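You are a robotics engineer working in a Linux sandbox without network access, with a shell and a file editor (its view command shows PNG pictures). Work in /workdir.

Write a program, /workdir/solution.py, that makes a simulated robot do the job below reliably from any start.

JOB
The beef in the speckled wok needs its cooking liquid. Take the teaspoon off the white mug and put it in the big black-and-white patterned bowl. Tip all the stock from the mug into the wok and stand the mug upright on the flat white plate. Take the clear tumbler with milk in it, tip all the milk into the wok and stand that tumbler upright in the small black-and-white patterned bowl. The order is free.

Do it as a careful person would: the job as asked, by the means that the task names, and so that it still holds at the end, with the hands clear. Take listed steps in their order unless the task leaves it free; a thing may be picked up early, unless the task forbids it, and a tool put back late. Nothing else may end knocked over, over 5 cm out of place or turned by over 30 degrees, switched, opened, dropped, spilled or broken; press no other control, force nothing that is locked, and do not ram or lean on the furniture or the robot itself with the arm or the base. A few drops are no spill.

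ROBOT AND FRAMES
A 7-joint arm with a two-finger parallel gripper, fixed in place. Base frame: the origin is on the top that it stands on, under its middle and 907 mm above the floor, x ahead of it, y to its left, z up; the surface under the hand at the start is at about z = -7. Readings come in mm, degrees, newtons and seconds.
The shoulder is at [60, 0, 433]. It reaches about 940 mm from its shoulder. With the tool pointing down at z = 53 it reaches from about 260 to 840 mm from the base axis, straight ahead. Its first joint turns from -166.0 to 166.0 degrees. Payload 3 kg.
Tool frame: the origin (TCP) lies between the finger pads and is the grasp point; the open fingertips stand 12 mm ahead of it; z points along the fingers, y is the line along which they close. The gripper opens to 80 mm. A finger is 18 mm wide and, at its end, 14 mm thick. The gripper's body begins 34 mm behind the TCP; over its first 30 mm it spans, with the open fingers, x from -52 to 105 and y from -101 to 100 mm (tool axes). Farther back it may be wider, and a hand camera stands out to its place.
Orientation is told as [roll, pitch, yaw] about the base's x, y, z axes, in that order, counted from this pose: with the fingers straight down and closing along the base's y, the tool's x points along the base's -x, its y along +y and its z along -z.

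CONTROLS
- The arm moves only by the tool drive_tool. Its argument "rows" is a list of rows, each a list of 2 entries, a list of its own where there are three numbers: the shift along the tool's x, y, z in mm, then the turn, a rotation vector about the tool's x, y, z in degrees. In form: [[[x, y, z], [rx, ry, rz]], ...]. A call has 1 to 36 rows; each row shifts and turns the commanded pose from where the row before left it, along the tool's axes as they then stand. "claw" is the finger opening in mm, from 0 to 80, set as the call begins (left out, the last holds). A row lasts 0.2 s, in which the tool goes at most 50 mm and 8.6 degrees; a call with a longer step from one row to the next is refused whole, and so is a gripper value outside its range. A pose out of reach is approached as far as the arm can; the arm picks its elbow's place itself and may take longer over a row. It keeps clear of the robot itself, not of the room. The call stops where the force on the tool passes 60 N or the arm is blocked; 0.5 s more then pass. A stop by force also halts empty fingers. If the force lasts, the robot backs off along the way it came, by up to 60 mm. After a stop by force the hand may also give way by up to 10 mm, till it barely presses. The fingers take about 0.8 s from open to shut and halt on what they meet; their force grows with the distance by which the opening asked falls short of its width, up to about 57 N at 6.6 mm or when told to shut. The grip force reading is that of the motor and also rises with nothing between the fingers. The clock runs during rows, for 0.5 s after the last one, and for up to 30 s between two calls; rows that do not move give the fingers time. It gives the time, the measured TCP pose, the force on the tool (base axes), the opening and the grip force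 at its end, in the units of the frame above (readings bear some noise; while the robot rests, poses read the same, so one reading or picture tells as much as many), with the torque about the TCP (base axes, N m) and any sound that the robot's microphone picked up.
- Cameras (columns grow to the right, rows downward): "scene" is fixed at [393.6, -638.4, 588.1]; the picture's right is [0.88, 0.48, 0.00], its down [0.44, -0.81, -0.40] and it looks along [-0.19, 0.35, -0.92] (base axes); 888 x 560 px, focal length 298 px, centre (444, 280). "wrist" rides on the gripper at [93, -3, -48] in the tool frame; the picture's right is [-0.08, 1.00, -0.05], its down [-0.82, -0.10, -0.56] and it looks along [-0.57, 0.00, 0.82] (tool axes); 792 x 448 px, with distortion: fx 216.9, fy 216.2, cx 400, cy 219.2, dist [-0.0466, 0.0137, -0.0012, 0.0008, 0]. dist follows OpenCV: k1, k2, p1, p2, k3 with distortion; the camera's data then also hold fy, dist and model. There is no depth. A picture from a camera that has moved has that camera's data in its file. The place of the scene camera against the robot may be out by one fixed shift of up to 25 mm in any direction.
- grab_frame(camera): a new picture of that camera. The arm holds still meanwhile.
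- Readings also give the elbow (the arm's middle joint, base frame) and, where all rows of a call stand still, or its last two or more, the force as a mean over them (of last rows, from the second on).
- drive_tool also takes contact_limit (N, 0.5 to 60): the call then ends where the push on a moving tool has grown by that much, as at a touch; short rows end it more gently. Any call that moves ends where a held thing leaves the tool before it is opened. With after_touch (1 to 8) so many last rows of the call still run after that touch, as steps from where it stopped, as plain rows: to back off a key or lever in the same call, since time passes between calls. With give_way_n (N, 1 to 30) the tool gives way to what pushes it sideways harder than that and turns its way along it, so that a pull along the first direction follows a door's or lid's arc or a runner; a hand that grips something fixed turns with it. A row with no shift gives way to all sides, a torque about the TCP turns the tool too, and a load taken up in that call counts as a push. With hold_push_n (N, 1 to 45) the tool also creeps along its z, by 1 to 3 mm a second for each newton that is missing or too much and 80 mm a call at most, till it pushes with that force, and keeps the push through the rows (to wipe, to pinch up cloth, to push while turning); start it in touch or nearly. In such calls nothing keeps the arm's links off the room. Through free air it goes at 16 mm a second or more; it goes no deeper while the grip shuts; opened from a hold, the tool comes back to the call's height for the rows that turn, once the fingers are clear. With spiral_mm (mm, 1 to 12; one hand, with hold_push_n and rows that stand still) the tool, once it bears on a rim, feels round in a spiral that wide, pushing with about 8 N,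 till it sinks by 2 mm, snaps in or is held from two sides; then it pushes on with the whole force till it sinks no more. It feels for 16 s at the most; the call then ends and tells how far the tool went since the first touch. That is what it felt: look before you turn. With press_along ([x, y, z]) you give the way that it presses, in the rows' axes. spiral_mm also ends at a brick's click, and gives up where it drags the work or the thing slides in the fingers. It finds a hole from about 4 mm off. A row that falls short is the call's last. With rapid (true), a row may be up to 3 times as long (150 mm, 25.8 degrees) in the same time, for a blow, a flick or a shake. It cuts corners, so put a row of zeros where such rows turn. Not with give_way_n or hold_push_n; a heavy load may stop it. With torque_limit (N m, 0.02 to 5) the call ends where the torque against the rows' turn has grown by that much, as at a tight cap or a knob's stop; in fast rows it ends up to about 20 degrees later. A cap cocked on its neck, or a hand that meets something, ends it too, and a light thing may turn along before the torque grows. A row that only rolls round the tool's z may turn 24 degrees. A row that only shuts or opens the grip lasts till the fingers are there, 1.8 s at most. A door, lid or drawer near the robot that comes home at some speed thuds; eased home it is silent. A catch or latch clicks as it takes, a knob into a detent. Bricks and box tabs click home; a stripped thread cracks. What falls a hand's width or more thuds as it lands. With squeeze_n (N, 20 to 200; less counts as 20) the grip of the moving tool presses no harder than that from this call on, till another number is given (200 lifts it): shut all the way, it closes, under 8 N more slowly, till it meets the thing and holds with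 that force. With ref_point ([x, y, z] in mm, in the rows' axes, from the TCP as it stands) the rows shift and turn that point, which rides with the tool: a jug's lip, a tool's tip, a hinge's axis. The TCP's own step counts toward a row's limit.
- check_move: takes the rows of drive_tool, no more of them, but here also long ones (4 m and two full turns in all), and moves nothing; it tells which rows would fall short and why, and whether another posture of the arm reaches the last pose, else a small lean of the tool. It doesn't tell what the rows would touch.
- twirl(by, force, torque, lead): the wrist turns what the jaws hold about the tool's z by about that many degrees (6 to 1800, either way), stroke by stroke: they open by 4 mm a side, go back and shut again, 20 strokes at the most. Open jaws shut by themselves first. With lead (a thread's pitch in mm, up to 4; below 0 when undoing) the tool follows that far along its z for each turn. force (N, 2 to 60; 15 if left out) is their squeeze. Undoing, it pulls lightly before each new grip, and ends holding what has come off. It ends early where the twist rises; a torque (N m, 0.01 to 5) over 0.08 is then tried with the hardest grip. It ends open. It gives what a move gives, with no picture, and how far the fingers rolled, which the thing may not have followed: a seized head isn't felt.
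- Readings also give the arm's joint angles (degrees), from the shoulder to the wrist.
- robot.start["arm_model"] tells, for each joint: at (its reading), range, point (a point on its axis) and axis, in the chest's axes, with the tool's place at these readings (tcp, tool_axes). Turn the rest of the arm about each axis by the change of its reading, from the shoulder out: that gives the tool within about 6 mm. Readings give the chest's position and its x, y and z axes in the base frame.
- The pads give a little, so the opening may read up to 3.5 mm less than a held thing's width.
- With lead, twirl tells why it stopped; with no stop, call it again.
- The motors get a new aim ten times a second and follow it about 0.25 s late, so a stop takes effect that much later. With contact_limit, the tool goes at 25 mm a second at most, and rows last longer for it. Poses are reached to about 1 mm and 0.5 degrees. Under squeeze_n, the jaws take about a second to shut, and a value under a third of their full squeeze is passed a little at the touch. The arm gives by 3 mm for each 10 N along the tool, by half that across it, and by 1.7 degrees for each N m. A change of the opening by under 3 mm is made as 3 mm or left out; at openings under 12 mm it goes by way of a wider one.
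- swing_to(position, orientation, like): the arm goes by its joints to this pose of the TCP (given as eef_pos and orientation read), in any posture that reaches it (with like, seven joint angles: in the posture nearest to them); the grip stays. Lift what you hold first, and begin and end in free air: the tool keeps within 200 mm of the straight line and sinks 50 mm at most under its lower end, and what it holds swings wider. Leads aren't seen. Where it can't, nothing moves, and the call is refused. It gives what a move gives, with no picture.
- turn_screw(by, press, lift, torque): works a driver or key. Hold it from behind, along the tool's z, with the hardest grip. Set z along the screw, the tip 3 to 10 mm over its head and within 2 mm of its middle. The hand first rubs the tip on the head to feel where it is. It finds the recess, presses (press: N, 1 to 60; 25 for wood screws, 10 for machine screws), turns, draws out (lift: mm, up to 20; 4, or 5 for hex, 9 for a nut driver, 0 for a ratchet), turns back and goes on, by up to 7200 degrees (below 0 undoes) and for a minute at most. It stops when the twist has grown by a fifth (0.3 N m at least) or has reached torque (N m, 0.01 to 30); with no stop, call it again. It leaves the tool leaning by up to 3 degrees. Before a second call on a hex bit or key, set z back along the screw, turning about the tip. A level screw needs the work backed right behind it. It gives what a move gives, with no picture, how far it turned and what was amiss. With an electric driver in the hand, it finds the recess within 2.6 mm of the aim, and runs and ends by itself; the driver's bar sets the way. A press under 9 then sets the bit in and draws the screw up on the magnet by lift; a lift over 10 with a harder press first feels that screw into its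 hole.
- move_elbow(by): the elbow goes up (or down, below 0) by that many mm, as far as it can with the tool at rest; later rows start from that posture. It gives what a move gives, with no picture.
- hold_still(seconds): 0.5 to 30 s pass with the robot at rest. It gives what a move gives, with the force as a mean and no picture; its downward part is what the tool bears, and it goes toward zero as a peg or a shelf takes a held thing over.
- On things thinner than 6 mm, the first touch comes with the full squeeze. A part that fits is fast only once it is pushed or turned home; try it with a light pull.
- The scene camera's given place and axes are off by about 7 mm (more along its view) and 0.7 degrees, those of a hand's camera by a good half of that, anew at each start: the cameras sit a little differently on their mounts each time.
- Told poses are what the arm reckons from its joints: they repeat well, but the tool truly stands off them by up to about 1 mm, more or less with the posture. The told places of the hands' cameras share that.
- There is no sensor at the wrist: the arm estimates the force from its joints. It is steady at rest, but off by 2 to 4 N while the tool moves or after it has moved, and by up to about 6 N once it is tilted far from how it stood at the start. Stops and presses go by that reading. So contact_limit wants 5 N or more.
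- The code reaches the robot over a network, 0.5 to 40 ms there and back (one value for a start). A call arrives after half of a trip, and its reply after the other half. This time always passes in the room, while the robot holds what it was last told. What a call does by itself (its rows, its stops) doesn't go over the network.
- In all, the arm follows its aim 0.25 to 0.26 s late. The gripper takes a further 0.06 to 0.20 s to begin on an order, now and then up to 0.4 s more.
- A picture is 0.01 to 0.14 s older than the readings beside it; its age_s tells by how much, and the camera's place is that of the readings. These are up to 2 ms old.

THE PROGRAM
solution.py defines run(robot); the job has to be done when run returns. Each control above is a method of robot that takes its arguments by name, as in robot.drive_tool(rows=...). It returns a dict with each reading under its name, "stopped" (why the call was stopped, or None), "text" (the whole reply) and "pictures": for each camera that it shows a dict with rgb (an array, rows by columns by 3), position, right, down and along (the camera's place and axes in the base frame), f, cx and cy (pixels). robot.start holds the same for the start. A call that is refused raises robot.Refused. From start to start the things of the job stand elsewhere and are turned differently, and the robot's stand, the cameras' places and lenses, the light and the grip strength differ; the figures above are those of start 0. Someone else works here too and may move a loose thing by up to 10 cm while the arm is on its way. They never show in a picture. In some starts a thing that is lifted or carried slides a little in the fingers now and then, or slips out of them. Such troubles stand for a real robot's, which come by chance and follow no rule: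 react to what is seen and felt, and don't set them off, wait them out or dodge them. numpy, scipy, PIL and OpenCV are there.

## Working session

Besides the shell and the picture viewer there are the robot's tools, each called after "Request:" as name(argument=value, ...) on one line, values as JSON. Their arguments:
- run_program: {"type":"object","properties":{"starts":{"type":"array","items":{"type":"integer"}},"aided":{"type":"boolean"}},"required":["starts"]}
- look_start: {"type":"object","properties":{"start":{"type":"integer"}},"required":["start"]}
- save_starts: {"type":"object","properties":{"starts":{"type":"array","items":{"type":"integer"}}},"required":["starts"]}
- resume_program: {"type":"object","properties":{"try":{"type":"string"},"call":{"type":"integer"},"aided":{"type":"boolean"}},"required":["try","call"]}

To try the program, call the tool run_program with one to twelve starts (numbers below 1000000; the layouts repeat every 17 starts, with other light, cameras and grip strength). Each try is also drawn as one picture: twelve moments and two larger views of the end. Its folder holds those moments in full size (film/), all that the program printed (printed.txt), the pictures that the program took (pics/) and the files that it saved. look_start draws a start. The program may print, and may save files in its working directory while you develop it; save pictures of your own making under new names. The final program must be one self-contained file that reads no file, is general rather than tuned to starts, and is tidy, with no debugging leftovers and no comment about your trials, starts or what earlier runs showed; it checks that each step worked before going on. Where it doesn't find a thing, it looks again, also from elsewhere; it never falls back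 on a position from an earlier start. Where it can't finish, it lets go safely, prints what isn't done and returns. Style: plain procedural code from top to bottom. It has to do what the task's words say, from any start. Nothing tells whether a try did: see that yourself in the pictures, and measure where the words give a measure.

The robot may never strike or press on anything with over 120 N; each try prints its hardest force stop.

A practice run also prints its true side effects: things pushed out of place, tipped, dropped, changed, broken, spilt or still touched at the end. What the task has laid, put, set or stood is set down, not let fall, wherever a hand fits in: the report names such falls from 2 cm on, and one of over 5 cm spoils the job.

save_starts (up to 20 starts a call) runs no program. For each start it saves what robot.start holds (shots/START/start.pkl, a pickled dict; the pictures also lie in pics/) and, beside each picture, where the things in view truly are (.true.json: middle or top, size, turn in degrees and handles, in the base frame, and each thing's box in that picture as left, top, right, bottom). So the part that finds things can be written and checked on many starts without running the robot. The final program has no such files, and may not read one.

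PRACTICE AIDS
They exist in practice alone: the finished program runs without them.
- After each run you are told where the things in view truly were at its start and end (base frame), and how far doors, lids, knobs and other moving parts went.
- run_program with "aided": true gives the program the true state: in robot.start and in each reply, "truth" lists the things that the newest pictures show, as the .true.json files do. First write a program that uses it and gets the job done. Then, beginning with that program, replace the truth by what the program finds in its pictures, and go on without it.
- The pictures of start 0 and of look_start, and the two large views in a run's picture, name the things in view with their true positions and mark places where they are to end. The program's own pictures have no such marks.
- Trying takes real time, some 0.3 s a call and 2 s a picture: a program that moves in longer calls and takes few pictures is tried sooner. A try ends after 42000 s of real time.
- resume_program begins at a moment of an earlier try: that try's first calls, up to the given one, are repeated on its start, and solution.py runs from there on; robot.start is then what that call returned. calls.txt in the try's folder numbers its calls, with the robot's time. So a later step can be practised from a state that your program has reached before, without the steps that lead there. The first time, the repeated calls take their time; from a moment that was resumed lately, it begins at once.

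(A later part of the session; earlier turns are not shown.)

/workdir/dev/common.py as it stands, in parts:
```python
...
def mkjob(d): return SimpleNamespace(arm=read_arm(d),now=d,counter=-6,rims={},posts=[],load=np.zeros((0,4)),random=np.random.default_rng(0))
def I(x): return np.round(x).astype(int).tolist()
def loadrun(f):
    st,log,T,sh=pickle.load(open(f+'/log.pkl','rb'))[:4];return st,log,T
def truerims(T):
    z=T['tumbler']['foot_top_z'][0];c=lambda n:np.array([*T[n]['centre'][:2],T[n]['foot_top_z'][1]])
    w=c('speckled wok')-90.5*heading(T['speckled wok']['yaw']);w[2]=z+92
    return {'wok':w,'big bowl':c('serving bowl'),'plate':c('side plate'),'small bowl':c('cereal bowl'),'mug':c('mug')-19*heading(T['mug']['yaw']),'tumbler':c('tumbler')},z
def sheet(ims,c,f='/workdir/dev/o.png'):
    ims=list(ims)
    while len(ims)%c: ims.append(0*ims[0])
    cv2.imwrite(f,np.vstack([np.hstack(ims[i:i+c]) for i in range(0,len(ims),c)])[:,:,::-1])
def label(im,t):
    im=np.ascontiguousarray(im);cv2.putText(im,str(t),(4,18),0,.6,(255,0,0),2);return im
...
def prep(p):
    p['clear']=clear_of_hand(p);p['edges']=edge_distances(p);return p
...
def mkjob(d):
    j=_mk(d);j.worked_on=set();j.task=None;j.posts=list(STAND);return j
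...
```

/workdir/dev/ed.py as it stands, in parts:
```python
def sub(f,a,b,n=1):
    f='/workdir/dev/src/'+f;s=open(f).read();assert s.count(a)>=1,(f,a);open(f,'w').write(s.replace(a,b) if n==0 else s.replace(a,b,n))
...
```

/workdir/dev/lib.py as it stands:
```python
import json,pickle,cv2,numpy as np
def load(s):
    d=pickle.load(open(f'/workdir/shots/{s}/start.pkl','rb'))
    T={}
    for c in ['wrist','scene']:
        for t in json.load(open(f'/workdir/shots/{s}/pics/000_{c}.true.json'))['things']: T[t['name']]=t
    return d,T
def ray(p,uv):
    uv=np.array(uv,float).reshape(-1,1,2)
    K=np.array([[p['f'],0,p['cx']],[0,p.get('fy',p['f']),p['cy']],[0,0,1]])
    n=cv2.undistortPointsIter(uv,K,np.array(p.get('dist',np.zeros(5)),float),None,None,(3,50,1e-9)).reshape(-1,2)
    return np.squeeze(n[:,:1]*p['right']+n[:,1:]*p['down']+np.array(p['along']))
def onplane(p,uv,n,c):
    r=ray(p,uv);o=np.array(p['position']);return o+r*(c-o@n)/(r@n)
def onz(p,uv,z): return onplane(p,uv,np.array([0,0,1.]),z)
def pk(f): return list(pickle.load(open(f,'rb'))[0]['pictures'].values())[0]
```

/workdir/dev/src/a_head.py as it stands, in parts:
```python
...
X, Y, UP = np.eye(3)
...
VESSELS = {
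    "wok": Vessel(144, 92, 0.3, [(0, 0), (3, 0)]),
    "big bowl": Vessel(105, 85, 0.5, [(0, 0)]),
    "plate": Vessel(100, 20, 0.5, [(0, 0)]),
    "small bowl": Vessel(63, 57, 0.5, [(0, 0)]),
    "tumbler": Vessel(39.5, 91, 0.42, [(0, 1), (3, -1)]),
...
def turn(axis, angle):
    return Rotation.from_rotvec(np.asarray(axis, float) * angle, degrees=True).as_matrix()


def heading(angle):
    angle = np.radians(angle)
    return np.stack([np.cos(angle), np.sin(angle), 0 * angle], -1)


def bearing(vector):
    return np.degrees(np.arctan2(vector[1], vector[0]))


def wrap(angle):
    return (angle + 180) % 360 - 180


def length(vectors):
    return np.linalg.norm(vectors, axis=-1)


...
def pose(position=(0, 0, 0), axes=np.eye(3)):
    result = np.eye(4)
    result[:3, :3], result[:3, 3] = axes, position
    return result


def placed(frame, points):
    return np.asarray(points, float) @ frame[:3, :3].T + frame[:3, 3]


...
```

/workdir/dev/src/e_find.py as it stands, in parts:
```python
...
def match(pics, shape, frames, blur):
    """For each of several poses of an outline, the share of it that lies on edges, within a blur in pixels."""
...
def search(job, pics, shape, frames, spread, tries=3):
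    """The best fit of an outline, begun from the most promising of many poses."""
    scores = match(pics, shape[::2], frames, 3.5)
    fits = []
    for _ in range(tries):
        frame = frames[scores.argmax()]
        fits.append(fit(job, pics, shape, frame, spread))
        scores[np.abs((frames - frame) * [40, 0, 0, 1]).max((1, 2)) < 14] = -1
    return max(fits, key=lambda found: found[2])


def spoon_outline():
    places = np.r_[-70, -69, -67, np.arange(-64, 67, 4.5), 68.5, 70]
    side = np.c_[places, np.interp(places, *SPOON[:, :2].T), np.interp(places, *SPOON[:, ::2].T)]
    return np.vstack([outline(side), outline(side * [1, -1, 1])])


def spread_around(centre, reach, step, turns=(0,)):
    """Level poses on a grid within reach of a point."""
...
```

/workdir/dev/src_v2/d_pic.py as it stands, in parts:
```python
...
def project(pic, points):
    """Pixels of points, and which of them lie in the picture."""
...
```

```bash
cd /workdir/dev; cat src/f_job.py
```

```text
# ---------------------------------------------------------------- looking round

# Places to look down from, in the hob's axes: x, y, z, direction and lean of the fingers.
LOOKOUTS = [(250, 400, 240, -55, 33), (430, 320, 245, -45, 35), (345, 115, 230, -55, 31),
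            (300, 70, 245, -50, 27), (470, 220, 250, -40, 36), (360, 450, 270, -50, 30)]


def lookouts(job, first):
    return [job.hob @ pose(place[:3], leaning(*place[3:])) for place in LOOKOUTS[first:first + 3]]


def get_clear(job):
    """Calibrate the wrist camera, find out how the room lies, and draw the arm away from the hood."""
    pics = job.now["pictures"]
    job.camera = np.linalg.inv(tool_pose(job.now)) @ camera_pose(pics["wrist"])
    job.camera_shift, _ = camera_shift([calibrated(job, pics["wrist"])])
    job.hob_pics = [calibrated(job, pics["wrist"]), pics["scene"]]
    job.hob, _ = find_hob(job, job.hob_pics)
    swing_straight(job, way_out(job))


def survey(job):
    """Find the vessels and the height of the counter, from more places if one of them does not show."""
    job.rims = {name: rim for name, rim in job.rims.items() if name in job.settled}
    job.worked_on, job.posts = set(), STAND + [(placed(job.hob, [400, 200, 130]), 420)]
    for first in (0, 3):
        places = lookouts(job, first)
        begin_best(job, [places])
        pics = [look(job)]
        for place in places[1:]:
            move(job, [place], 45)
            pics.append(look(job))
        job.hob, _ = find_hob(job, job.hob_pics + pics)
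        for name, kind in VESSELS.items():
            if name not in job.rims:
                find_rim(job, name, pics, placed(job.hob, [370, 220, kind.height]), 480, rise=6)
        if len(job.rims) == len(VESSELS):
            break
    else:
        raise Trouble("I cannot find the " + " or the ".join(VESSELS.keys() - job.rims.keys()))
    job.counter = job.hob[2, 3] = np.median([rim.centre[2] - VESSELS[name].height for name, rim in job.rims.items()])
    for name, rim in job.rims.items():
        rim.centre[2] = (rim.centre[2] + rim_height(job, name, rim.centre)) / 2
    turns = np.arange(0, 360, 4)
    job.handle = turns[match(pics, handle_outline(), spread_around(job.rims["mug"].centre, 0, 1, turns), 1.5).argmax()]
    job.posts = STAND


def on_stand(job, name, place):
    stand = job.rims[CUPS[name].stand]
    return length((place - stand.centre)[:2]) < 0.4 * stand.radius


def rim_height(job, name, place):
    """How high the rim of a vessel lies when it stands at a place."""
    floor = job.counter
    if name in CUPS and on_stand(job, name, place):
        floor = job.rims[CUPS[name].stand].centre[2] - CUPS[name].sunk
    return floor + VESSELS[name].height * job.rims[name].radius / VESSELS[name].radius


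def outward(job, point):
    return bearing(point - job.arm.points[0])


def palm_height(lean):
    """How far the lower edge of the palm lies over the TCP."""
    return heading(lean) @ [34, -21, 0]


def viewpoint(grip):
    """Where the camera has a clear view of what is to be gripped."""
    return raised(grip @ pose([-15, 0, -55]), 25)


def holding(job):
    return job.now["opening"] > 1.2 and job.now["gripper_force"] > 8


def pick_up(job, name, place, grip):
    """Shut the fingers on a thing at a place and lift it a little; grip is the tool's pose in the thing's axes."""
    set_claw(job, 0)
    job.load = SimpleNamespace(name=name, origin=place, grip=grip)
    if holding(job):
        move(job, [raised(place @ grip, 25)], 8)
    if not holding(job):
        raise Trouble(f"the {name} is not in the fingers")


def release(job):
    set_claw(job, min(job.now["opening"] + (20 if job.load.name in CUPS else 8), 80))
    job.load = None


# ---------------------------------------------------------------- the teaspoon

def find_spoon(job, pic):
    frames = spread_around(job.rims["mug"].centre, 30, 5, range(0, 360, 6))
    spoon, scale, score = search(job, [pic], spoon_outline(), frames, [4, 3, 0, 0, 0, 4, 2], 5)
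    TRACE("spoon", spoon[:3, 3], int(bearing(spoon[:3, 0])), "%.3f %.2f" % (scale, score))
    if score < 0.45:
        raise Trouble("the teaspoon is not to be seen")
    return spoon


def take_spoon(job):
    """Grip the spoon across its bowl and lift it."""
    job.worked_on = {"mug"}
    centre = job.rims["mug"].centre
    begin_best(job, [[viewpoint(pose(centre, leaning(outward(job, centre) + by, 35)))] for by in (-20, 0, 20)])
    pic = look(job)
    drift_of(job, "mug", pic)
    for _ in range(4):
        spoon = find_spoon(job, pic)
        grips = [pose([-48, 0, 10.5], leaning(0, lean)) for lean in (45, 37, 28)]
        paths = [[raised(spoon @ grip, by) for by in (45, 0, 75)] for grip in grips]
        grip = grips[begin_best(job, paths, [0, 10, 24])]
        pic = look(job)
        if drift_of(job, "mug", pic) > 10:
            continue
        spoon = find_spoon(job, pic)
        if drive(job, [spoon @ grip], claw=50, contact_limit=8) and drift_of(job, "mug", look(job)) < 5:
            pick_up(job, "teaspoon", spoon, grip)
            move(job, [raised(spoon @ grip, 75)], 20)
            return
        move(job, [raised(spoon @ grip, 60)], 15)
        pic = look(job)
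        drift_of(job, "mug", pic)
    raise Trouble("I cannot get hold of the teaspoon")


def laying_path(job, direction, height):
    """Tool poses that lower the spoon aslant into the big bowl, till its free end is at a height over the counter."""
    bowl = job.rims["big bowl"]
    ends = placed(np.linalg.inv(job.load.grip), [[-70, 0, 6], [-47, 0, 0], [70, 0, -2]])
    for lean in range(45, 9, -1):
        tool = pose(bowl.centre - heading(direction) * 0.63 * bowl.radius + UP * (5 - palm_height(lean)),
                    leaning(direction, lean))
        if placed(tool, ends)[:, 2].min() < job.counter + height:
            break
    return [pose(tool[:3, 3] + UP * 95, leaning(direction, 38)), raised(tool, 35), tool]


def move_spoon(job):
    take_spoon(job)
    job.worked_on = {"big bowl"}
    for _ in range(4):
        options = grid(outward(job, job.rims["big bowl"].centre) + np.arange(-40, 61, 20), [6, 14, 24])
        option = options[begin_best(job, [laying_path(job, *option) for option in options], 2.5 * (options[:, 1] - 6))]
        if drift_of(job, "big bowl", look(job)) < 15:
            break
    above, near, lay = laying_path(job, *option)
    move(job, [near, raised(lay, 15)], 20, 5)
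    drive(job, [lay], 3, contact_limit=6)
    spoon = raised(lay @ np.linalg.inv(job.load.grip), -10)
    release(job)
    job.mug_is_free = True
    move(job, [near, above], 20)
    frames = varied(spoon, grid(range(-10, 31, 5), range(-20, 21, 4), [0], [0], [-11], range(-30, 31, 6), [0]))
    found, _, score = search(job, [look(job)], spoon_outline(), frames, [4, 3, 5, 0, 6, 4, 0])
    TRACE("laid", found[:3, 3], "%.2f" % score)


# ---------------------------------------------------------------- the cups

# A cup is tipped over a point of its rim well round from the pinch, so that its weight hardly twists it in the pads.
LIP_FROM_PINCH = 145
# Stages of pouring: the cup's tilt, the height of its lip over the wok's rim, and the way that it tips, in the hob's
# axes, when it is pinched on the left and on the right.
POURING = [(0, 123, -145, -115), (55, 93, -193, -149), (75, 72, -182, -155), (95, 58, -150, -165), (110, 60, -142, -168)]


def pouring_poses(job, name, grip):
    """Poses of a cup that tip it over the wok."""
    side = np.sign(grip[1, 3])
    mouths = bearing(job.hob[:3, 0]) + np.array(POURING)[:, 2 if side > 0 else 3]
    spot = job.rims["wok"].centre - heading(mouths[-1]) * 25 + job.hob[:3, 1] * 15
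    from_lip = pose(-X * job.rims[name].radius, turn(UP, side * (LIP_FROM_PINCH - 90)))
    return np.array([pose(spot + UP * height, turn(UP, mouth) @ turn(Y, tilt)) @ from_lip
                     for (tilt, height, *_), mouth in zip(POURING, mouths)])


def at_carrying_height(job, cup):
    return raised(cup, job.rims["wok"].centre[2] + POURING[0][1] - cup[2, 3])


def take_cup(job, name):
    """Pinch a cup's rim in a way that also lets it be poured, and lift it."""
    job.worked_on = {name}
    flare = np.degrees((VESSELS[name].radius - CUPS[name].foot) / VESSELS[name].height)
    for _ in range(4):
        rim = job.rims[name]
        options, paths, costs = [], [], []
        for side, by, lean in product((1, -1), (-40, -20, 0, 20), (25, 35)):
            direction = outward(job, rim.centre) + by
            if name == "mug" and abs(wrap(direction + 90 * side - job.handle)) < 50:
                continue
            cup = pose(rim.centre, turn(UP, direction))
            grip = pose([0, side * (rim.radius - 4), 5 - palm_height(lean)], turn(X, -side * flare) @ leaning(0, lean))
            carried = [cup, at_carrying_height(job, cup), *pouring_poses(job, name, grip)[:name not in job.emptied]]
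            options.append((direction, grip))
            paths.append([viewpoint(cup @ grip), *carried @ grip])
            costs.append(2.5 * (lean - 25) + 20 * (side < 0))
        direction, grip = options[begin_best(job, paths, costs)]
        if drift_of(job, name, look(job)) > 15:
            continue
        cup = pose(job.rims[name].centre, turn(UP, direction))
        move(job, [raised(cup @ grip, 24 - grip[2, 3])], 15, claw=32)
        if drive(job, [cup @ grip], contact_limit=8) and find_rim(job, name, [look(job)], cup[:3, 3], 0):
            if length(job.rims[name].centre - cup[:3, 3]) < 5:
                pick_up(job, name, cup, grip)
                return
        move(job, [raised(cup @ grip, 45), viewpoint(cup @ grip)], 15)
    raise Trouble(f"I cannot get hold of the {name}")


def look_at_load(job):
    """Note how the cup sits in the fingers now, and give a picture without the part that the cup hides."""
    name, pic = job.load.name, look(job)
    pivot = pose(job.load.grip[:3, 3])
    cup = pic["tool"] @ np.linalg.inv(job.load.grip)
    shape = cup_outline(name, placed(np.linalg.inv(cup), pic["position"]))
    shape[:, :3] -= pivot[:3, 3]
    frames = varied(cup @ pivot, grid([0], [0], range(-12, 7, 2), [0], range(-36, 37, 3), [0], [0]))
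    frame, _, score = search(job, [pic], shape, frames, [3, 1, 3, 2, 5, 0, 1])
    TRACE("in hand", "%.2f" % score, (np.linalg.inv(cup @ pivot) @ frame)[:3, 3], Rotation.from_matrix((np.linalg.inv(cup) @ frame)[:3, :3]).as_rotvec(degrees=True)[:2])
    if not holding(job):
        raise Trouble(f"the {name} is not in the fingers")
    if score > 0.35:
        cup = frame @ np.linalg.inv(pivot)
        job.load.grip = np.linalg.inv(cup) @ pic["tool"]
    ring = heading(np.arange(0, 360, 20)) * (job.rims[name].radius + 3)
    corners = project(pic, placed(cup, np.vstack([ring, ring - UP * VESSELS[name].height])))[0]
    cv2.fillConvexPoly(pic["clear"], cv2.convexHull(corners.astype(np.int32)), 0)
    return pic


def levelled_load(job):
    """The pose of what is held when it is brought level and to the height at which it clears all vessels."""
    thing = tool_pose(job.now) @ np.linalg.inv(job.load.grip)
    return at_carrying_height(job, pose(thing[:3, 3], turn(UP, bearing(thing[:3, 1]) - 90)))


def tip(job, stages, shift, angle):
    """Take the cup through poses over the wok, as much higher as the hand needs."""
    rises = np.arange(0, 91, 15)
    paths = [raised(stages, rise) @ job.load.grip for rise in rises]
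    number, least = easiest(job, paths, 1.2 * rises)
    TRACE("best", number, "of", len(paths), "ease", int(least), "cost", rises[number], None)
    if least < LEAST_EASE:
        raise Trouble("the arm has no room over the wok")
    move(job, paths[number], shift, angle)


def pour(job, name):
    move(job, [levelled_load(job) @ job.load.grip], 20, 5)
    for _ in range(4):
        tip(job, pouring_poses(job, name, job.load.grip)[:1], 35, 7)
        if drift_of(job, "wok", look_at_load(job)) < 15:
            break
    stages, elbow = pouring_poses(job, name, job.load.grip), job.now["elbow"][2]
    set_elbow(job, job.now["chest position"][2] + 20)
    tip(job, stages[:2], 25, 6)
    look_at_load(job)
    for rest in (stages[2:], stages[-1:], stages[-1:]):
        tip(job, rest, 12, 3.5)
        job.now = job.robot.hold_still(seconds=2)
        look_at_load(job)
        if tilt_of(tool_pose(job.now) @ np.linalg.inv(job.load.grip)) > 102:
            job.emptied.add(name)
            break
    tip(job, stages[[2, 0]], 35, 8)
    set_elbow(job, elbow)
    if name not in job.emptied:
        raise Trouble(f"the {name} does not tip far enough")


def resting_pose(job, name, direction, short):
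    """The pose of a cup on its stand, by short nearer to the robot than the middle."""
    centre = job.rims[CUPS[name].stand].centre
    place = np.r_[centre[:2], rim_height(job, name, centre)] - short * heading(outward(job, centre))
    return pose(place, turn(UP, direction))


def stand_cup(job, name):
    stand, sunk, _ = CUPS[name]
    job.worked_on = {name, stand}
    move(job, [levelled_load(job) @ job.load.grip], 20, 5)
    for _ in range(4):
        options = grid(outward(job, job.rims[stand].centre) + np.arange(-90, 31, 15),
                       [0, 12, 24, 36] if stand == "plate" else [0])
        aside = pose([-45, -0.5 * job.load.grip[1, 3], 0])
        paths = [[at_carrying_height(job, cup) @ aside, raised(cup, sunk + 25), raised(cup, -5)] @ job.load.grip
                 for cup in [resting_pose(job, name, *option) for option in options]]
        option = options[begin_best(job, paths, options[:, 1] ** 2 / 10)]
        if drift_of(job, stand, look_at_load(job)) < 15:
            break
    move(job, [raised(resting_pose(job, name, *option), by) for by in (sunk + 25, 20)] @ job.load.grip, 20)
    if drift_of(job, stand, look_at_load(job)) > 15:
        raise Trouble(f"the {stand} has been moved")
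    rest = resting_pose(job, name, *option) @ job.load.grip
    move(job, [raised(rest, 12)], 6, 3)
    if drive(job, [raised(rest, -12)], 2, contact_limit=6):
        raise Trouble(f"nothing bears the {name}")
    job.rims[name].centre = (tool_pose(job.now) @ np.linalg.inv(job.load.grip))[:3, 3]
    release(job)
    move(job, [raised(rest, 45), viewpoint(rest)], 15)
    pic = look(job)
    drift_of(job, name, pic)
    find_rim(job, stand, [pic], job.rims[stand].centre, 0)
    TRACE("offset", job.rims[name].centre - resting_pose(job, name, *option)[:3, 3])
    if length((job.rims[name].centre - resting_pose(job, name, *option)[:3, 3])[:2]) > 0.13 * job.rims[stand].radius:
        raise Trouble(f"the {name} does not stand straight")
    job.settled |= {name, stand}


def move_cup(job, name):
    if name == "mug" and not job.mug_is_free:
        raise Trouble("the teaspoon still lies on the mug")
    take_cup(job, name)
    if name not in job.emptied:
        pour(job, name)
    stand_cup(job, name)


# ---------------------------------------------------------------- the whole job

def back_off(job):
    """Put what is still held back where it came from, and draw the hand away."""
    if job.load and holding(job):
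        home, level = job.load.origin, levelled_load(job)
        drive(job, [level, at_carrying_height(job, home), raised(home, 15)] @ job.load.grip, 25, 6)
        drive(job, [raised(tool_pose(job.now), -250)], 3, contact_limit=6)
    if job.load:
        release(job)
    here = tool_pose(job.now)
    drive(job, [raised(here, max(job.counter + 160 - here[2, 3], 0))], 15)


def run(robot):
    job = SimpleNamespace(robot=robot, arm=read_arm(robot.start), now=robot.start, counter=-6, rims={}, posts=STAND,
                          task=None, worked_on=set(), emptied=set(), settled=set(), mug_is_free=False, load=None,
                          camera_shift=np.zeros(3), random=np.random.default_rng(0))
    failures, surveyed = dict.fromkeys(["teaspoon", *CUPS], 0), False
    with suppress(Trouble):
        get_clear(job)
    while failures and min(failures.values()) < 4:
        job.task = min(failures, key=lambda name: failures[name] // 2)
        try:
            if not surveyed:
                survey(job)
                surveyed = True
            if job.task in CUPS:
                move_cup(job, job.task)
            else:
                move_spoon(job)
            del failures[job.task]
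        except (Trouble, robot.Refused) as trouble:
            print(f"Trouble with the {job.task}: {trouble}.")
            TRACE("TROUBLE", trouble)
            failures[job.task] += 1
            surveyed = False
            back_off(job)
    job.worked_on = set()
    with suppress(Trouble):
        begin_best(job, [[place] for place in lookouts(job, 0)])
    for name in failures:
        if name in CUPS.keys() - job.emptied:
            print(f"Not done: the {name} is not emptied into the wok.")
        print(f"Not done: the {name} is not set down at the {CUPS[name].stand if name in CUPS else 'big bowl'}.")
```

```bash
cd /workdir/dev; cat drop.py wrap.py common.py pics.py tr.py ed.py; cat fake.py
```

```text
def _run(robot):
    job = SimpleNamespace(robot=robot, arm=read_arm(robot.start), now=robot.start, counter=-6, rims={}, posts=STAND,
                          task=None, worked_on=set(), emptied=set(), settled=set(), mug_is_free=False, load=None,
                          camera_shift=np.zeros(3), random=np.random.default_rng(0))
    global pick_up
    def pick_up(job,name,place,grip):
        set_claw(job,0);job.place=place[:3,3]
        move(job,[raised(place@grip,np.random.default_rng().uniform(20,32))],8)
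        set_claw(job,job.now['opening']+3);set_claw(job,38);raise Trouble('')
    get_clear(job);survey(job)
    with suppress(Trouble): take_spoon(job)
    back_off(job);job.worked_on=set()
    c=job.rims['mug'].centre;d=outward(job,c)
    P=[pose(c+turn(UP,d)@o,leaning(d-15,l)) for o,l in(((-110,70,90),30),((-130,-80,85),30),((-30,-20,100),28))]
    begin_best(job,[P]);look(job)
    for p in P[1:]: move(job,[p],claw=80);look(job)
    job.robot.hold_still(seconds=0.5)


import pickle,traceback
np.set_printoptions(precision=1,suppress=True,linewidth=200)
_L=[];_P=[];_T={}
def TRACE(*a): _L.append('    '+' '.join(str(x) for x in a))
class _Robot:
    def __init__(s,r): s.r=r;s.start=r.start;s.Refused=r.Refused;s.last={};s.note(r.start)
    def note(s,o):
        for t in o.get('truth',[]):
            _T[t['name']]=t
            if t['name'] in('teaspoon','mug','tumbler','side plate','serving bowl','cereal bowl','speckled wok'):
                v=np.array([*t['centre'],t['yaw'],t['tilt']])
                if t['name'] not in s.last or np.abs(v-s.last[t['name']]).max()>1.5: s.last[t['name']]=v;_L.append('  TRUE %s %s'%(t['name'],v.astype(int)))
    def __getattr__(s,n):
        def f(**k):
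            try: o=getattr(s.r,n)(**k)
            except s.r.Refused as e: _L.append('REFUSED %s %s'%(n,e));raise
            if n=='grab_frame': _L.append('pic %d'%len(_P))
            else: _L.append('%.1f %s %s %s q%s F%s op %s/%s %s %s'%(o['time'],n[:5],' '.join('%s=%s'%(a,len(b) if a=='rows' else b) for a,b in k.items() if a not in('position','orientation','like')),np.array(o['eef_pos']),np.round(o['joint angles']).astype(int),np.array(o['wrist_force']),o['opening'],o['gripper_force'],(o['stopped'] or '')+(str(o['elbow']) if n=='move_elbow' else ''),' '.join('%s:%s'%(a,b) for a,b in o.items() if a not in s.start and a not in('stopped','text','truth') and 'mean' not in a and 'allow' not in a)))
            s.note(o);return o
        return f
_look=look
def look(job):
    p=_look(job);_P.append({**{k:v for k,v in p.items() if k not in('edges','clear')},'truth':dict(_T)});return p
_run=run
def run(robot):
    try: _run(_Robot(robot))
    except Exception: print(traceback.format_exc()[-400:])
    open('trace.txt','w').write('\n'.join(_L)+'\n');pickle.dump((robot.start,_P,_T,0),open('log.pkl','wb'))
from lib import *
import glob,time,sys,os
exec(compile(''.join(open(f).read() for f in sorted(glob.glob('/workdir/dev/src/*.py'))),'/workdir/solution.py','exec'))
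np.set_printoptions(precision=0,suppress=True,linewidth=220)
def mkjob(d): return SimpleNamespace(arm=read_arm(d),now=d,counter=-6,rims={},posts=[],load=np.zeros((0,4)),random=np.random.default_rng(0))
def I(x): return np.round(x).astype(int).tolist()
def loadrun(f):
    st,log,T,sh=pickle.load(open(f+'/log.pkl','rb'))[:4];return st,log,T
def truerims(T):
    z=T['tumbler']['foot_top_z'][0];c=lambda n:np.array([*T[n]['centre'][:2],T[n]['foot_top_z'][1]])
    w=c('speckled wok')-90.5*heading(T['speckled wok']['yaw']);w[2]=z+92
    return {'wok':w,'big bowl':c('serving bowl'),'plate':c('side plate'),'small bowl':c('cereal bowl'),'mug':c('mug')-19*heading(T['mug']['yaw']),'tumbler':c('tumbler')},z
def sheet(ims,c,f='/workdir/dev/o.png'):
    ims=list(ims)
    while len(ims)%c: ims.append(0*ims[0])
    cv2.imwrite(f,np.vstack([np.hstack(ims[i:i+c]) for i in range(0,len(ims),c)])[:,:,::-1])
def label(im,t):
    im=np.ascontiguousarray(im);cv2.putText(im,str(t),(4,18),0,.6,(255,0,0),2);return im
def rect(p,c,half,cell,R=np.eye(3)):
    n=int(2*half/cell);g=(np.arange(n)-(n-1)/2)*cell
    return sample(p,p['rgb'],(grid(-g,-g,[0])@R.T+c).reshape(n,n,3))[0]
def prep(p):
    p['clear']=clear_of_hand(p);p['edges']=edge_distances(p);return p
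def TRACE(*a): print(*a)
_mk=mkjob
def mkjob(d):
    j=_mk(d);j.worked_on=set();j.task=None;j.posts=list(STAND);return j
def why(job,q):
    """worst ball and obstacle"""
    global ROOM
    c=clearance(job,q[None])[0];b=c.argmin();nl=len(LINK_BALLS)
    ball='L%d'%b if b<nl else 'H%s'%I(HAND_BALLS[b-nl][:3])
    tool,points,axes=forward(job.arm,q[None])
    if b<nl: j,f,a,s,d,r=LINK_BALLS[b];p=points[0,j]+axes[0,f]*a+axes[0,s]*d
    else: p=placed(tool[0],HAND_BALLS[b-nl][:3])
    te=np.minimum(q-job.arm.low,job.arm.high-q)
    return 'clear %d %s at hob %s; j%d end %d'%(c[b],ball,I(placed(np.linalg.inv(job.hob),p)),te.argmin()+1,te.min())
def explain(job,path,q):
    print('  begin',I(q),why(job,q));q=q[None]
    for k,(a,b) in enumerate(zip(path,path[1:])):
        n=steps_between(a,b,40,12);w=[]
        for i in range(1,n+1):
            q2,m=solve(job.arm,between(a[None],b[None],i/n),q,4);w.append((ease(job,q2)[0]-10*max(m[0]-1.5,0),why(job,q2[0]),m[0],np.abs(q2-q).max()));q=q2
        e=min(w);print('  ->%d'%(k+1),I(q[0]),'ease %d %s miss %.1f whirl %d'%(*e[:3],max(x[3] for x in w)))
def truejob(sn):
    d,T=load(sn);R,z=truerims(T);job=mkjob(d);job.hob=np.load('/workdir/dev/hobs.npy')[sn];job.counter=job.hob[2,3]=z;job.load=None;job.emptied=set()
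    job.rims={n:SimpleNamespace(centre=c.copy(),radius=VESSELS[n].radius) for n,c in R.items()};return job,T
from common import *
ims=[]
for a in sys.argv[1:]:
    f,idx=a.split(':');r,s=f.split('/');log=loadrun(f'/workdir/runs/{int(r):03d}_start{s}')[1]
    for i in idx.split(','): ims.append(label(cv2.resize(log[int(i)]['rgb'],(528,299),interpolation=cv2.INTER_AREA),f'{s}-{int(i)%len(log)}'))
sheet(ims,3)
import sys,re,glob
# compact trace: python tr.py RUN START [from] [to]
f=glob.glob('/workdir/runs/%03d_start%s*/trace.txt'%(int(sys.argv[1]),sys.argv[2]));f=min(f,key=len)
a,b=[float(x) for x in (sys.argv[3:]+['0','9999'][len(sys.argv)-3:])];t=0;o=''
for l in open(f):
    m=re.match(r'(\d+\.\d) ',l)
    if m: t=float(m[1])
    if not a<=t<=b: continue
    l=re.sub(r' +',' ',l.strip()).replace('[ ','[');l=re.sub(r'stopped in row (\d+): the force on the tool changed.*',r'TOUCH\1',l)
    if 'swing' not in l: l=re.sub(r'q\[.*?\] ','',l)
    if 'TOUCH' not in l: l=re.sub(r'F\[.*?\] ','',l)
    o+=('\n' if m else ' | ')+l[:150].replace('drive rows=','d').replace('contact_limit','cl')
print(o)
def sub(f,a,b,n=1):
    f='/workdir/dev/src/'+f;s=open(f).read();assert s.count(a)>=1,(f,a);open(f,'w').write(s.replace(a,b) if n==0 else s.replace(a,b,n))
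def between(f,a,b,new):
    f='/workdir/dev/src/'+f;s=open(f).read();i=s.index(a);j=s.index(b,i) if b else len(s);open(f,'w').write(s[:i]+new+s[j:])
import common
from common import *
G=vars(common)
H=np.load('/workdir/dev/hobs.npy')
class Fake:
    class Refused(Exception): pass
    def __init__(s,d): s.start=d;s.arm=read_arm(d);s.q=np.array(d['joint angles']);s.cmd=forward(s.arm,s.q[None])[0][0];s.low=99;s.t=0;s.log=[];s.miss=0
    def read(s,stop=None):
        t=forward(s.arm,s.q[None])[0][0]
        return {'elbow':forward(s.arm,s.q[None])[1][0,3],'chest position':[0,0,433],'eef_pos':t[:3,3],'orientation':Rotation.from_matrix(t[:3,:3]@FINGERS_DOWN).as_euler('xyz',degrees=True),'joint angles':s.q.copy(),'opening':5,'gripper_force':40,'stopped':stop,'wrist_force':[0,0,0]}
    def drive_tool(s,rows,**k):
        for sh,r in rows:
            s.cmd=s.cmd@pose(sh,turn(r,1));q,m=solve(s.arm,s.cmd,s.q[None],8);s.q=q[0];s.miss=max(s.miss,m[0]);s.t+=.2
        return s.read('touch' if k.get('contact_limit')==6 else None)
    def swing_to(s,position,orientation,like):
        s.log.append('S%d'%np.abs(s.q-like).max()+(str(I(s.q))+str(I(like)) if os.environ.get('V') else ''));s.q=np.array(like);s.cmd=forward(s.arm,s.q[None])[0][0];return s.read()
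    def move_elbow(s,by):
        z=lambda q:forward(s.arm,q[None])[1][0,3,2];goal=z(s.q)+by;d=np.sign(by)*np.sign(s.q[2])
        for i in range(200):
            q=solve(s.arm,s.cmd,(s.q+d*np.array([1,.7,-1,0,.7,0,0]))[None],20)[0][0]
            if abs(z(q)-goal)>=abs(z(s.q)-goal): break
            s.q=q
        s.log.append('E%d/%d'%(by,z(s.q)-goal));return s.read()
    def hold_still(s,seconds): return s.read()
def trial(sn,moved=None,seed=0):
    d,T=load(sn);R,z=truerims(T);rb=Fake(d);rng=np.random.default_rng(seed)
    def get_clear(job):
        job.hob=H[sn].copy();job.hob[2,3]=job.counter=z;job.now=rb.read();G['swing_straight'](job,way_out(job))
    def survey(job):
        job.posts=STAND+[(placed(job.hob,[400,200,130]),420)];P=lookouts(job,0);begin_best(job,[P]);move(job,P[1:],45);job.posts=STAND
        job.rims={n:SimpleNamespace(centre=c.copy(),radius=VESSELS[n].radius) for n,c in R.items()};job.handle=T['mug']['yaw'];rb.log=[x for x in rb.log if rb.log[-1][0]=='!']
    def TRACE(*a):
        if a[0]=='TROUBLE': rb.log.append('!!'+str(a[1]));raise Trouble('')
        if a[0]=='best': rb.log.append('%d:e%d%s'%(a[1],a[5],'c%d'%a[7] if a[7] else ''))
    G.update(get_clear=get_clear,survey=survey,look=lambda job:None,drift_of=lambda *a:0,TRACE=TRACE,look_at_load=lambda j:None,find_rim=lambda *a,**k:True,search=lambda j,p,s,f,*a:(f[0],1,1),
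      find_spoon=lambda j,p:pose([*T['teaspoon']['centre'][:2],R['mug'][2]],turn(UP,T['teaspoon']['yaw']+180)))
    for f in('take_spoon','take_cup','pour','stand_cup'):
        if '_'+f not in G: G['_'+f]=G[f]
        G[f]=(lambda f:lambda *a:(rb.log.append('|'+f[:2]),G['_'+f](*a))[1])(f)
    t=time.time()
    try: G['run'](rb)
    except Trouble as e: rb.log.append('!!'+str(e))
    print(sn,' '.join(rb.log),'miss %.1f'%rb.miss,'%ds'%(time.time()-t),flush=True)
if __name__=='__main__':
    for a in sys.argv[1:]: trial(int(a))
```

```bash
cd /workdir; ls runs | tail -30; ls runs/021_start0; cat runs/021_start0/calls.txt | cut -c1-150 | tail -30
```

```text
018_start24
018_start25
018_start26
018_start27
019_start22
019_start26
019_start27
019_start61
020_start28
020_start29
020_start30
020_start31
020_start32
020_start33
020_start34
020_start35
020_start36
020_start37
020_start38
020_start39
021_start0
021_start1
021_start11
021_start2
021_start3
021_start4
021_start6
021_start7
021_start8
021_start9
calls.txt
film
film.png
log.pkl
pics
printed.txt
solution.py
trace.txt
1 2.2 s swing_to
2 6.5 s swing_to
3 9.4 s swing_to
4 11.1 s swing_to
5 11.1 s grab_frame
6 12.9 s drive_tool
7 12.9 s grab_frame
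8 14.6 s drive_tool
9 14.6 s grab_frame
10 18.7 s drive_tool
11 18.7 s grab_frame
12 22.8 s swing_to
13 24.9 s swing_to
14 24.9 s grab_frame
15 27.4 s drive_tool
16 27.5 s grab_frame
17 28.9 s drive_tool
18 30.2 s drive_tool
19 31.1 s drive_tool
20 32.3 s drive_tool
21 33.2 s drive_tool
22 35.3 s swing_to
23 35.3 s grab_frame
24 36.9 s drive_tool
25 36.9 s grab_frame
26 38.4 s drive_tool
27 38.4 s grab_frame
28 39.5 s hold_still
```

```bash
cd /workdir/dev; python pics.py 21/0:-3,-2,-1 21/2:-3,-2,-1 21/3:-3,-2,-1 21/7:-3,-2,-1; python - <<'E'
from common import *
for s in (0,1,2,3,4,6,7,8,9,11):
    st,log,T=loadrun(f'/workdir/runs/021_start{s}')
    R,z=truerims(T);H=np.load('hobs.npy')[s];t=T['teaspoon']
    c=np.array(t['centre']);Hi=np.linalg.inv(H)
    print(s,len(log),'hob',I(placed(Hi,c)[:2]),'z',I(c[2]-z),'yaw',I(wrap(t['yaw']+180-bearing(H[:3,0]))),'tilt',t['tilt'],I(np.array(t['foot_top_z'])-z),{n:I(length((c-R[n])[:2])) for n in ('mug','wok','tumbler')}, 'outward',I(bearing(c-[60,0,0])-bearing(H[:3,0])))
print(t)
E
```

```text
0 9 hob [287, 96] z 9 yaw -171 tilt 6 [-3, 21] {'mug': 137, 'wok': 201, 'tumbler': 141} outward -31
1 6 hob [328, -49] z 7 yaw 65 tilt 13 [-4, 18] {'mug': 113, 'wok': 165, 'tumbler': 241} outward -35
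2 9 hob [344, -55] z 7 yaw 76 tilt 13 [-4, 18] {'mug': 146, 'wok': 163, 'tumbler': 278} outward -39
3 9 hob [311, 103] z 9 yaw -42 tilt 4 [-2, 21] {'mug': 131, 'wok': 205, 'tumbler': 87} outward -27
4 9 hob [341, 102] z 7 yaw -57 tilt 18 [-4, 19] {'mug': 109, 'wok': 228, 'tumbler': 122} outward -27
6 9 hob [269, 44] z 10 yaw -17 tilt 13 [-3, 23] {'mug': 119, 'wok': 164, 'tumbler': 173} outward -35
7 9 hob [377, 53] z 65 yaw -1 tilt 69 [-3, 133] {'mug': 57, 'wok': 200, 'tumbler': 151} outward -30
8 6 hob [290, 67] z 10 yaw -24 tilt 13 [-3, 23] {'mug': 124, 'wok': 189, 'tumbler': 150} outward -32
9 9 hob [419, 64] z 101 yaw -3 tilt 15 [90, 112] {'mug': 3, 'wok': 243, 'tumbler': 139} outward -29
11 9 hob [398, 55] z 101 yaw -5 tilt 9 [91, 111] {'mug': 1, 'wok': 290, 'tumbler': 149} outward -30
{'name': 'teaspoon', 'centre': [349.0, -724.0, 92.0], 'size': [140.0, 29.0, 14.0], 'yaw': 137.0, 'tilt': 9, 'foot_top_z': [82.0, 102.0], 'handles': [[363.0, -737.0, 91.0]]}
```

View /workdir/dev/o.png

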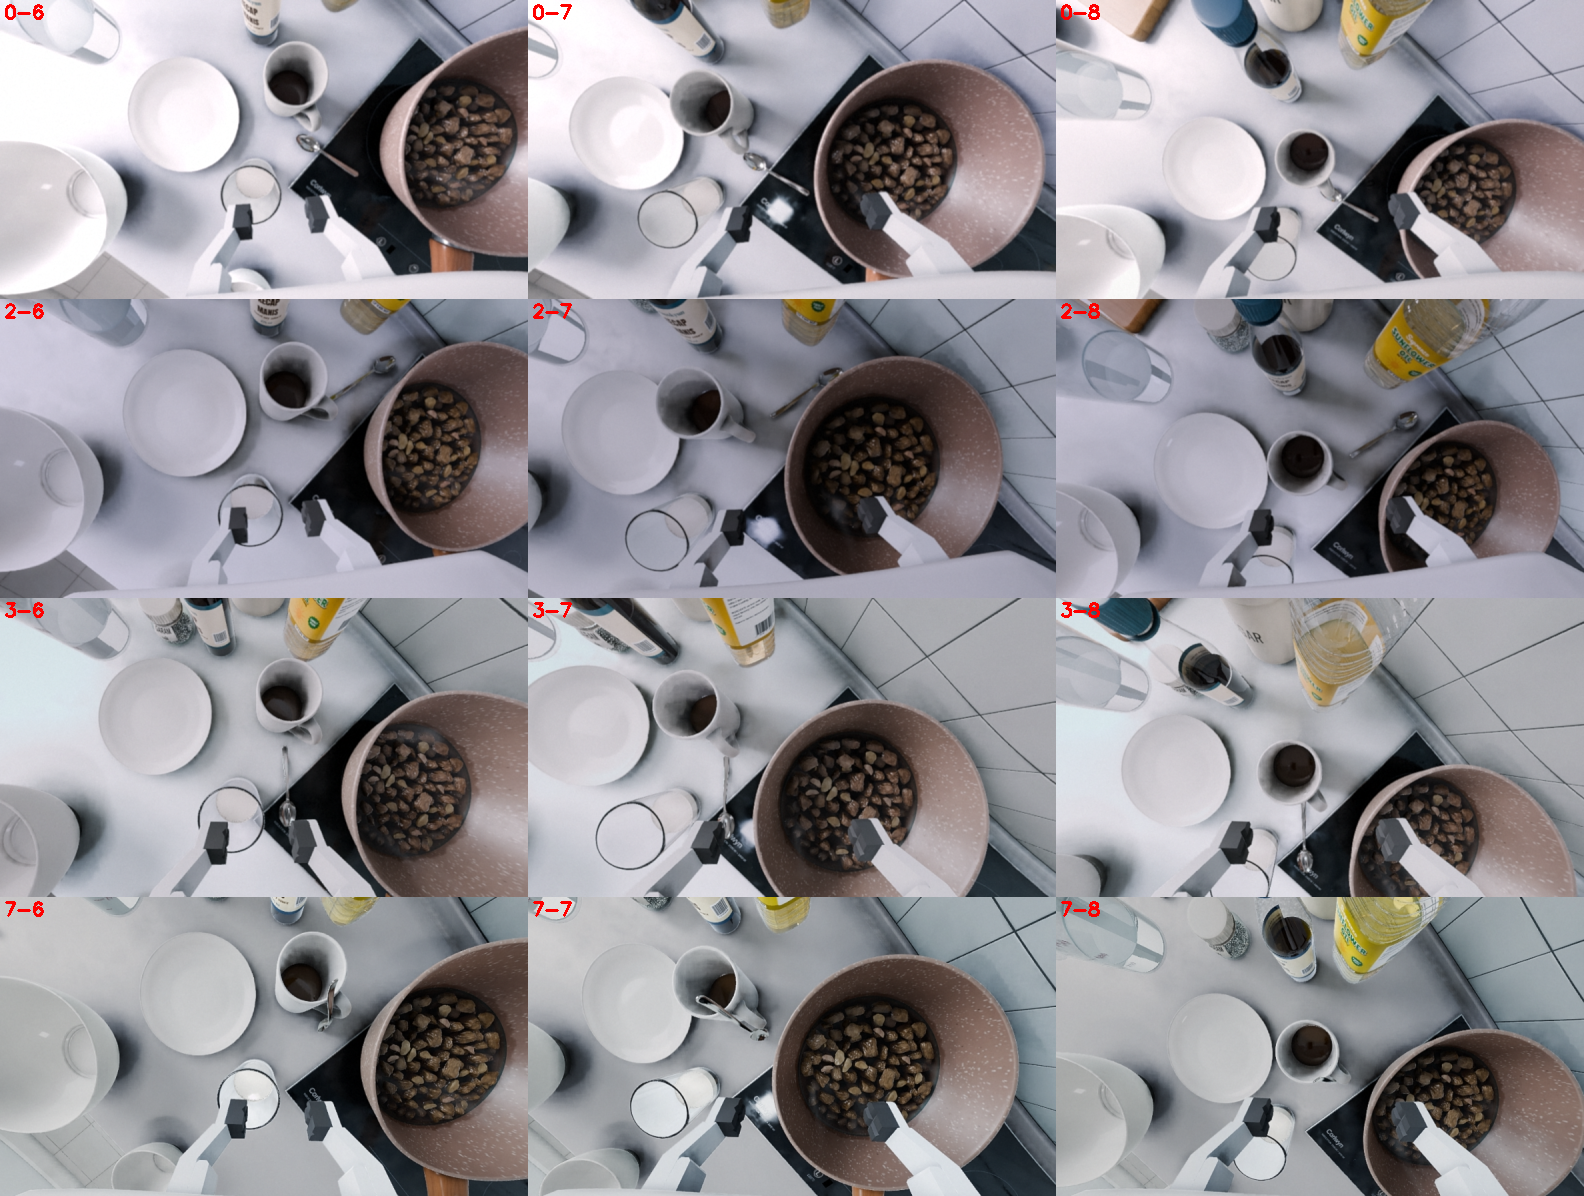

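```bash
cd /workdir/dev; rm -rf src_v3; cp -r src src_v3; python - <<'E'
from ed import *
sub('e_find.py','''    scores = match(pics, shape[::2], frames, 3.5)
''','''    scores = np.hstack([match(pics, shape[::2], part, 3.5) for part in np.array_split(frames, 1 + len(frames) // 9000)])
''')
E
cat > t40.py <<'E'
from common import *
ims=[]
for f in ['021_start%d'%s for s in (0,2,3,4,6,7,9,11)]+['020_start36']:
    st,log,T=loadrun('/workdir/runs/'+f);R,z=truerims(T);t=T['teaspoon']
    pics=[prep(p) for p in (log[-3:] if f[2]=='1' else log[6:10])]
    if f[2]=='0': R,z=truerims(log[8]['truth'])
    job=mkjob(st);mug=R['mug'];t0=time.time()
    fr=spread_around(np.r_[mug[:2],z+2],250,9,range(0,360,10))
    for n,c in R.items(): fr=fr[length((fr[:,:3,3]-c)[:,:2])>0.8*VESSELS[n].radius]
    a=search(job,pics,spoon_outline(),fr,[5,4,2,0,2,5,2],5);t1=time.time()
    le=np.array([pose(mug+heading(side)*39,turn(UP,way)@turn(Y,-pitch))@pose(X*(70-95/np.sin(np.radians(pitch)))) for side,way,pitch in product(range(0,360,10),range(0,360,20),(55,63,71,79))])
    b=search(job,pics,spoon_outline(),le,[4,3,3,25,4,4,2],5)
    print(f,len(fr),'true',t['centre'],I(wrap(t['yaw']+180)),t['tilt'],*['| %s %d %d %.2f'%(I(x[0][:3,3]),bearing(x[0][:3,0]),np.degrees(np.arcsin(x[0][2,0])),x[2]) for x in (a,b)],'%.1fs %.1fs'%(t1-t0,time.time()-t1))
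    p=pics[1];im=p['rgb'].copy()
    for x,col in((a,(255,0,0)),(b,(0,200,0))):
        for u in project(p,placed(x[0],spoon_outline()[:,:3]))[0]: cv2.circle(im,tuple(I(u)),1,col,-1)
    ims.append(label(im[30:330,150:650],f))
sheet(ims,3)
E
python t40.py
```

```text
021_start0 71676 true [206.0, -649.0, 2.0] 143 6 | [206, -647, -5] 142 1 0.66 | [254, -705, 49] -60 51 0.33 1.1s 0.3s
021_start2 68436 true [227.0, -760.0, 0.0] 37 13 | [228, -762, -6] 38 0 0.58 | [345, -675, 48] 0 57 0.28 1.0s 0.3s
021_start3 70056 true [646.0, -296.0, 5.0] -42 4 | [687, -607, -1] -170 1 0.54 | [721, -354, 63] 59 69 0.28 1.0s 0.3s
021_start4 69300 true [290.0, -636.0, 2.0] -100 18 | [290, -637, -5] -101 1 0.48 | [288, -707, 50] -3 64 0.29 1.1s 0.3s
021_start6 71532 true [610.0, -385.0, 4.0] -17 13 | [722, -632, -1] -170 2 0.61 | [677, -367, 50] 20 57 0.38 1.1s 0.3s
021_start7 66672 true [698.0, -401.0, 56.0] -3 69 | [634, -348, -6] 88 0 0.49 | [710, -404, 58] 23 75 0.39 0.9s 0.3s
021_start9 67104 true [301.0, -730.0, 95.0] -46 15 | [390, -935, -3] 114 0 0.44 | [274, -705, 65] -142 82 0.35 1.0s 0.3s
021_start11 72396 true [349.0, -724.0, 92.0] -43 9 | [212, -895, -6] -143 0 0.46 | [364, -729, 44] -46 50 0.41 1.0s 0.3s
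020_start36 68436 true [325.0, -675.0, 57.0] -71 68 | [202, -716, -4] 60 0 0.38 | [328, -687, 59] -70 78 0.40 1.2s 0.3s
```

View /workdir/dev/o.png

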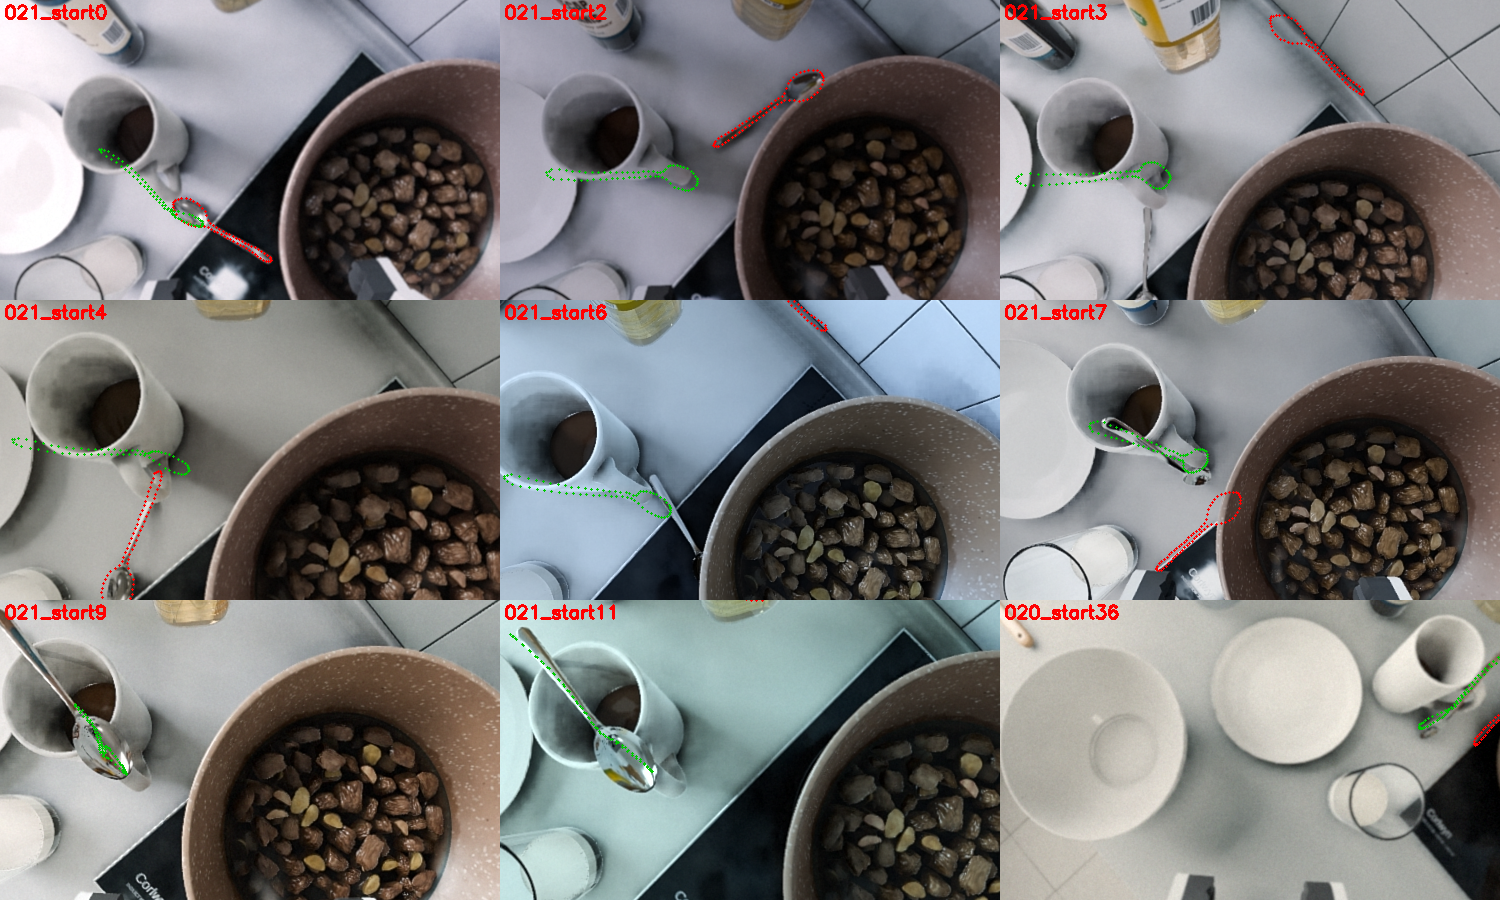

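```bash
cd /workdir/dev; python pics.py 20/36:1,2,3,7,8,9; python tr.py 20 36 28 75 | cut -c1-200 | grep -v "^[0-9.]* swing" | head -20
```

```text
28.9 d2 claw=36.6 [321.6 -691.8 123.6] op 36.7/0.1 | TRUE teaspoon [325 -675 57 109 68]
29.8 d2 [321.3 -692.2 153. ] op 36.7/0.1 | best 0 of 1 ease 25 cost 0 [38.5 33.8 -67. 147.6 29.1 9. -137.2]
37.9 d5 [528.3 -488. 232. ] op 36.7/0.0 | pic 7
39.5 d5 [339.1 -567.3 214. ] op 36.7/0.0 | pic 8 | rim wok 480 [109.5 -643.6 87.4] 1.009 0.53 | rim big bowl 480 [722.3 -552.1 77. ] 1.002 0.77 | rim plate 480 [520.1 -673.5 12.6] 1.002 0.80 | rim sma
43.4 d4 [361.7 -670.8 150.9] op 36.7/0.0 | pic 9 | rim mug 0 [366. -713.7 88.4] 1.004 0.61 | spoon [400.1 -713.7 88.4] 86 0.977 0.30 | TROUBLE the teaspoon is not to be seen
44.3 d1 [362.1 -670.8 152.1] op 36.7/0.1 | best 0 of 1 ease 13 cost 0 None
47.0 d11 [422.4 -329.7 233.1] op 36.7/0.0 | pic 10
48.7 d5 [528.7 -488.5 232.4] op 36.7/0.0 | pic 11
50.5 d5 [338.6 -568.4 212.9] op 36.7/0.1 | pic 12 | rim wok 480 [110.2 -643.8 87.2] 1.009 0.51 | rim big bowl 480 [721.8 -551.4 77.9] 0.997 0.77 | rim plate 480 [519.9 -673.1 12.7] 1.002 0.79 | rim sm
54.7 d5 [449. -514.7 136.4] op 36.7/0.1 | pic 13 | rim tumbler 0 [403.4 -546. 84.6] 1.013 0.69
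56.1 d4 claw=32 [439.1 -550.8 108.4] op 31.6/0.1
58.3 d2 cl=8 [439.3 -551.2 67.8] op 31.6/0.1 | pic 14 | rim tumbler 0 [404.1 -546.7 84.6] 1.017 0.56
59.7 d2 claw=0 [439.3 -551.2 67.9] op 5.0/67.4 | TRUE tumbler [403 -546 39 149 1]
61.0 d4 [439.3 -550.2 91.7] op 5.0/67.2 | TRUE tumbler [403 -546 63 149 1]
62.8 d6 [439.7 -550.2 193.6] op 5.0/67.0 | TRUE tumbler [403 -546 165 149 1] | best 0 of 7 ease 25 cost 0 None
64.9 d8 [213.4 -657. 193.3] op 5.0/67.1 | TRUE tumbler [184 -635 165 119 1] | pic 15 | in hand 0.61 [1.5 0.8 1.7] [0.4 1.9] | rim wok 0 [109.7 -643.3 86.7] 1.007 0.50
66.6 move_ by=-120.0 [213.8 -657.3 193.1] op 5.0/67.1 [352.0, -144.0, 460.0] | best 0 of 7 ease 20 cost 0 None
69.7 d13 [163.1 -686.1 225.7] op 5.0/67.3 | TRUE tumbler [182 -678 184 59 53] | pic 16 | in hand 0.55 [-0.3 -0.3 0.3] [-0.1 1.2] | best 0 of 7 ease 24 cost 0 None
```

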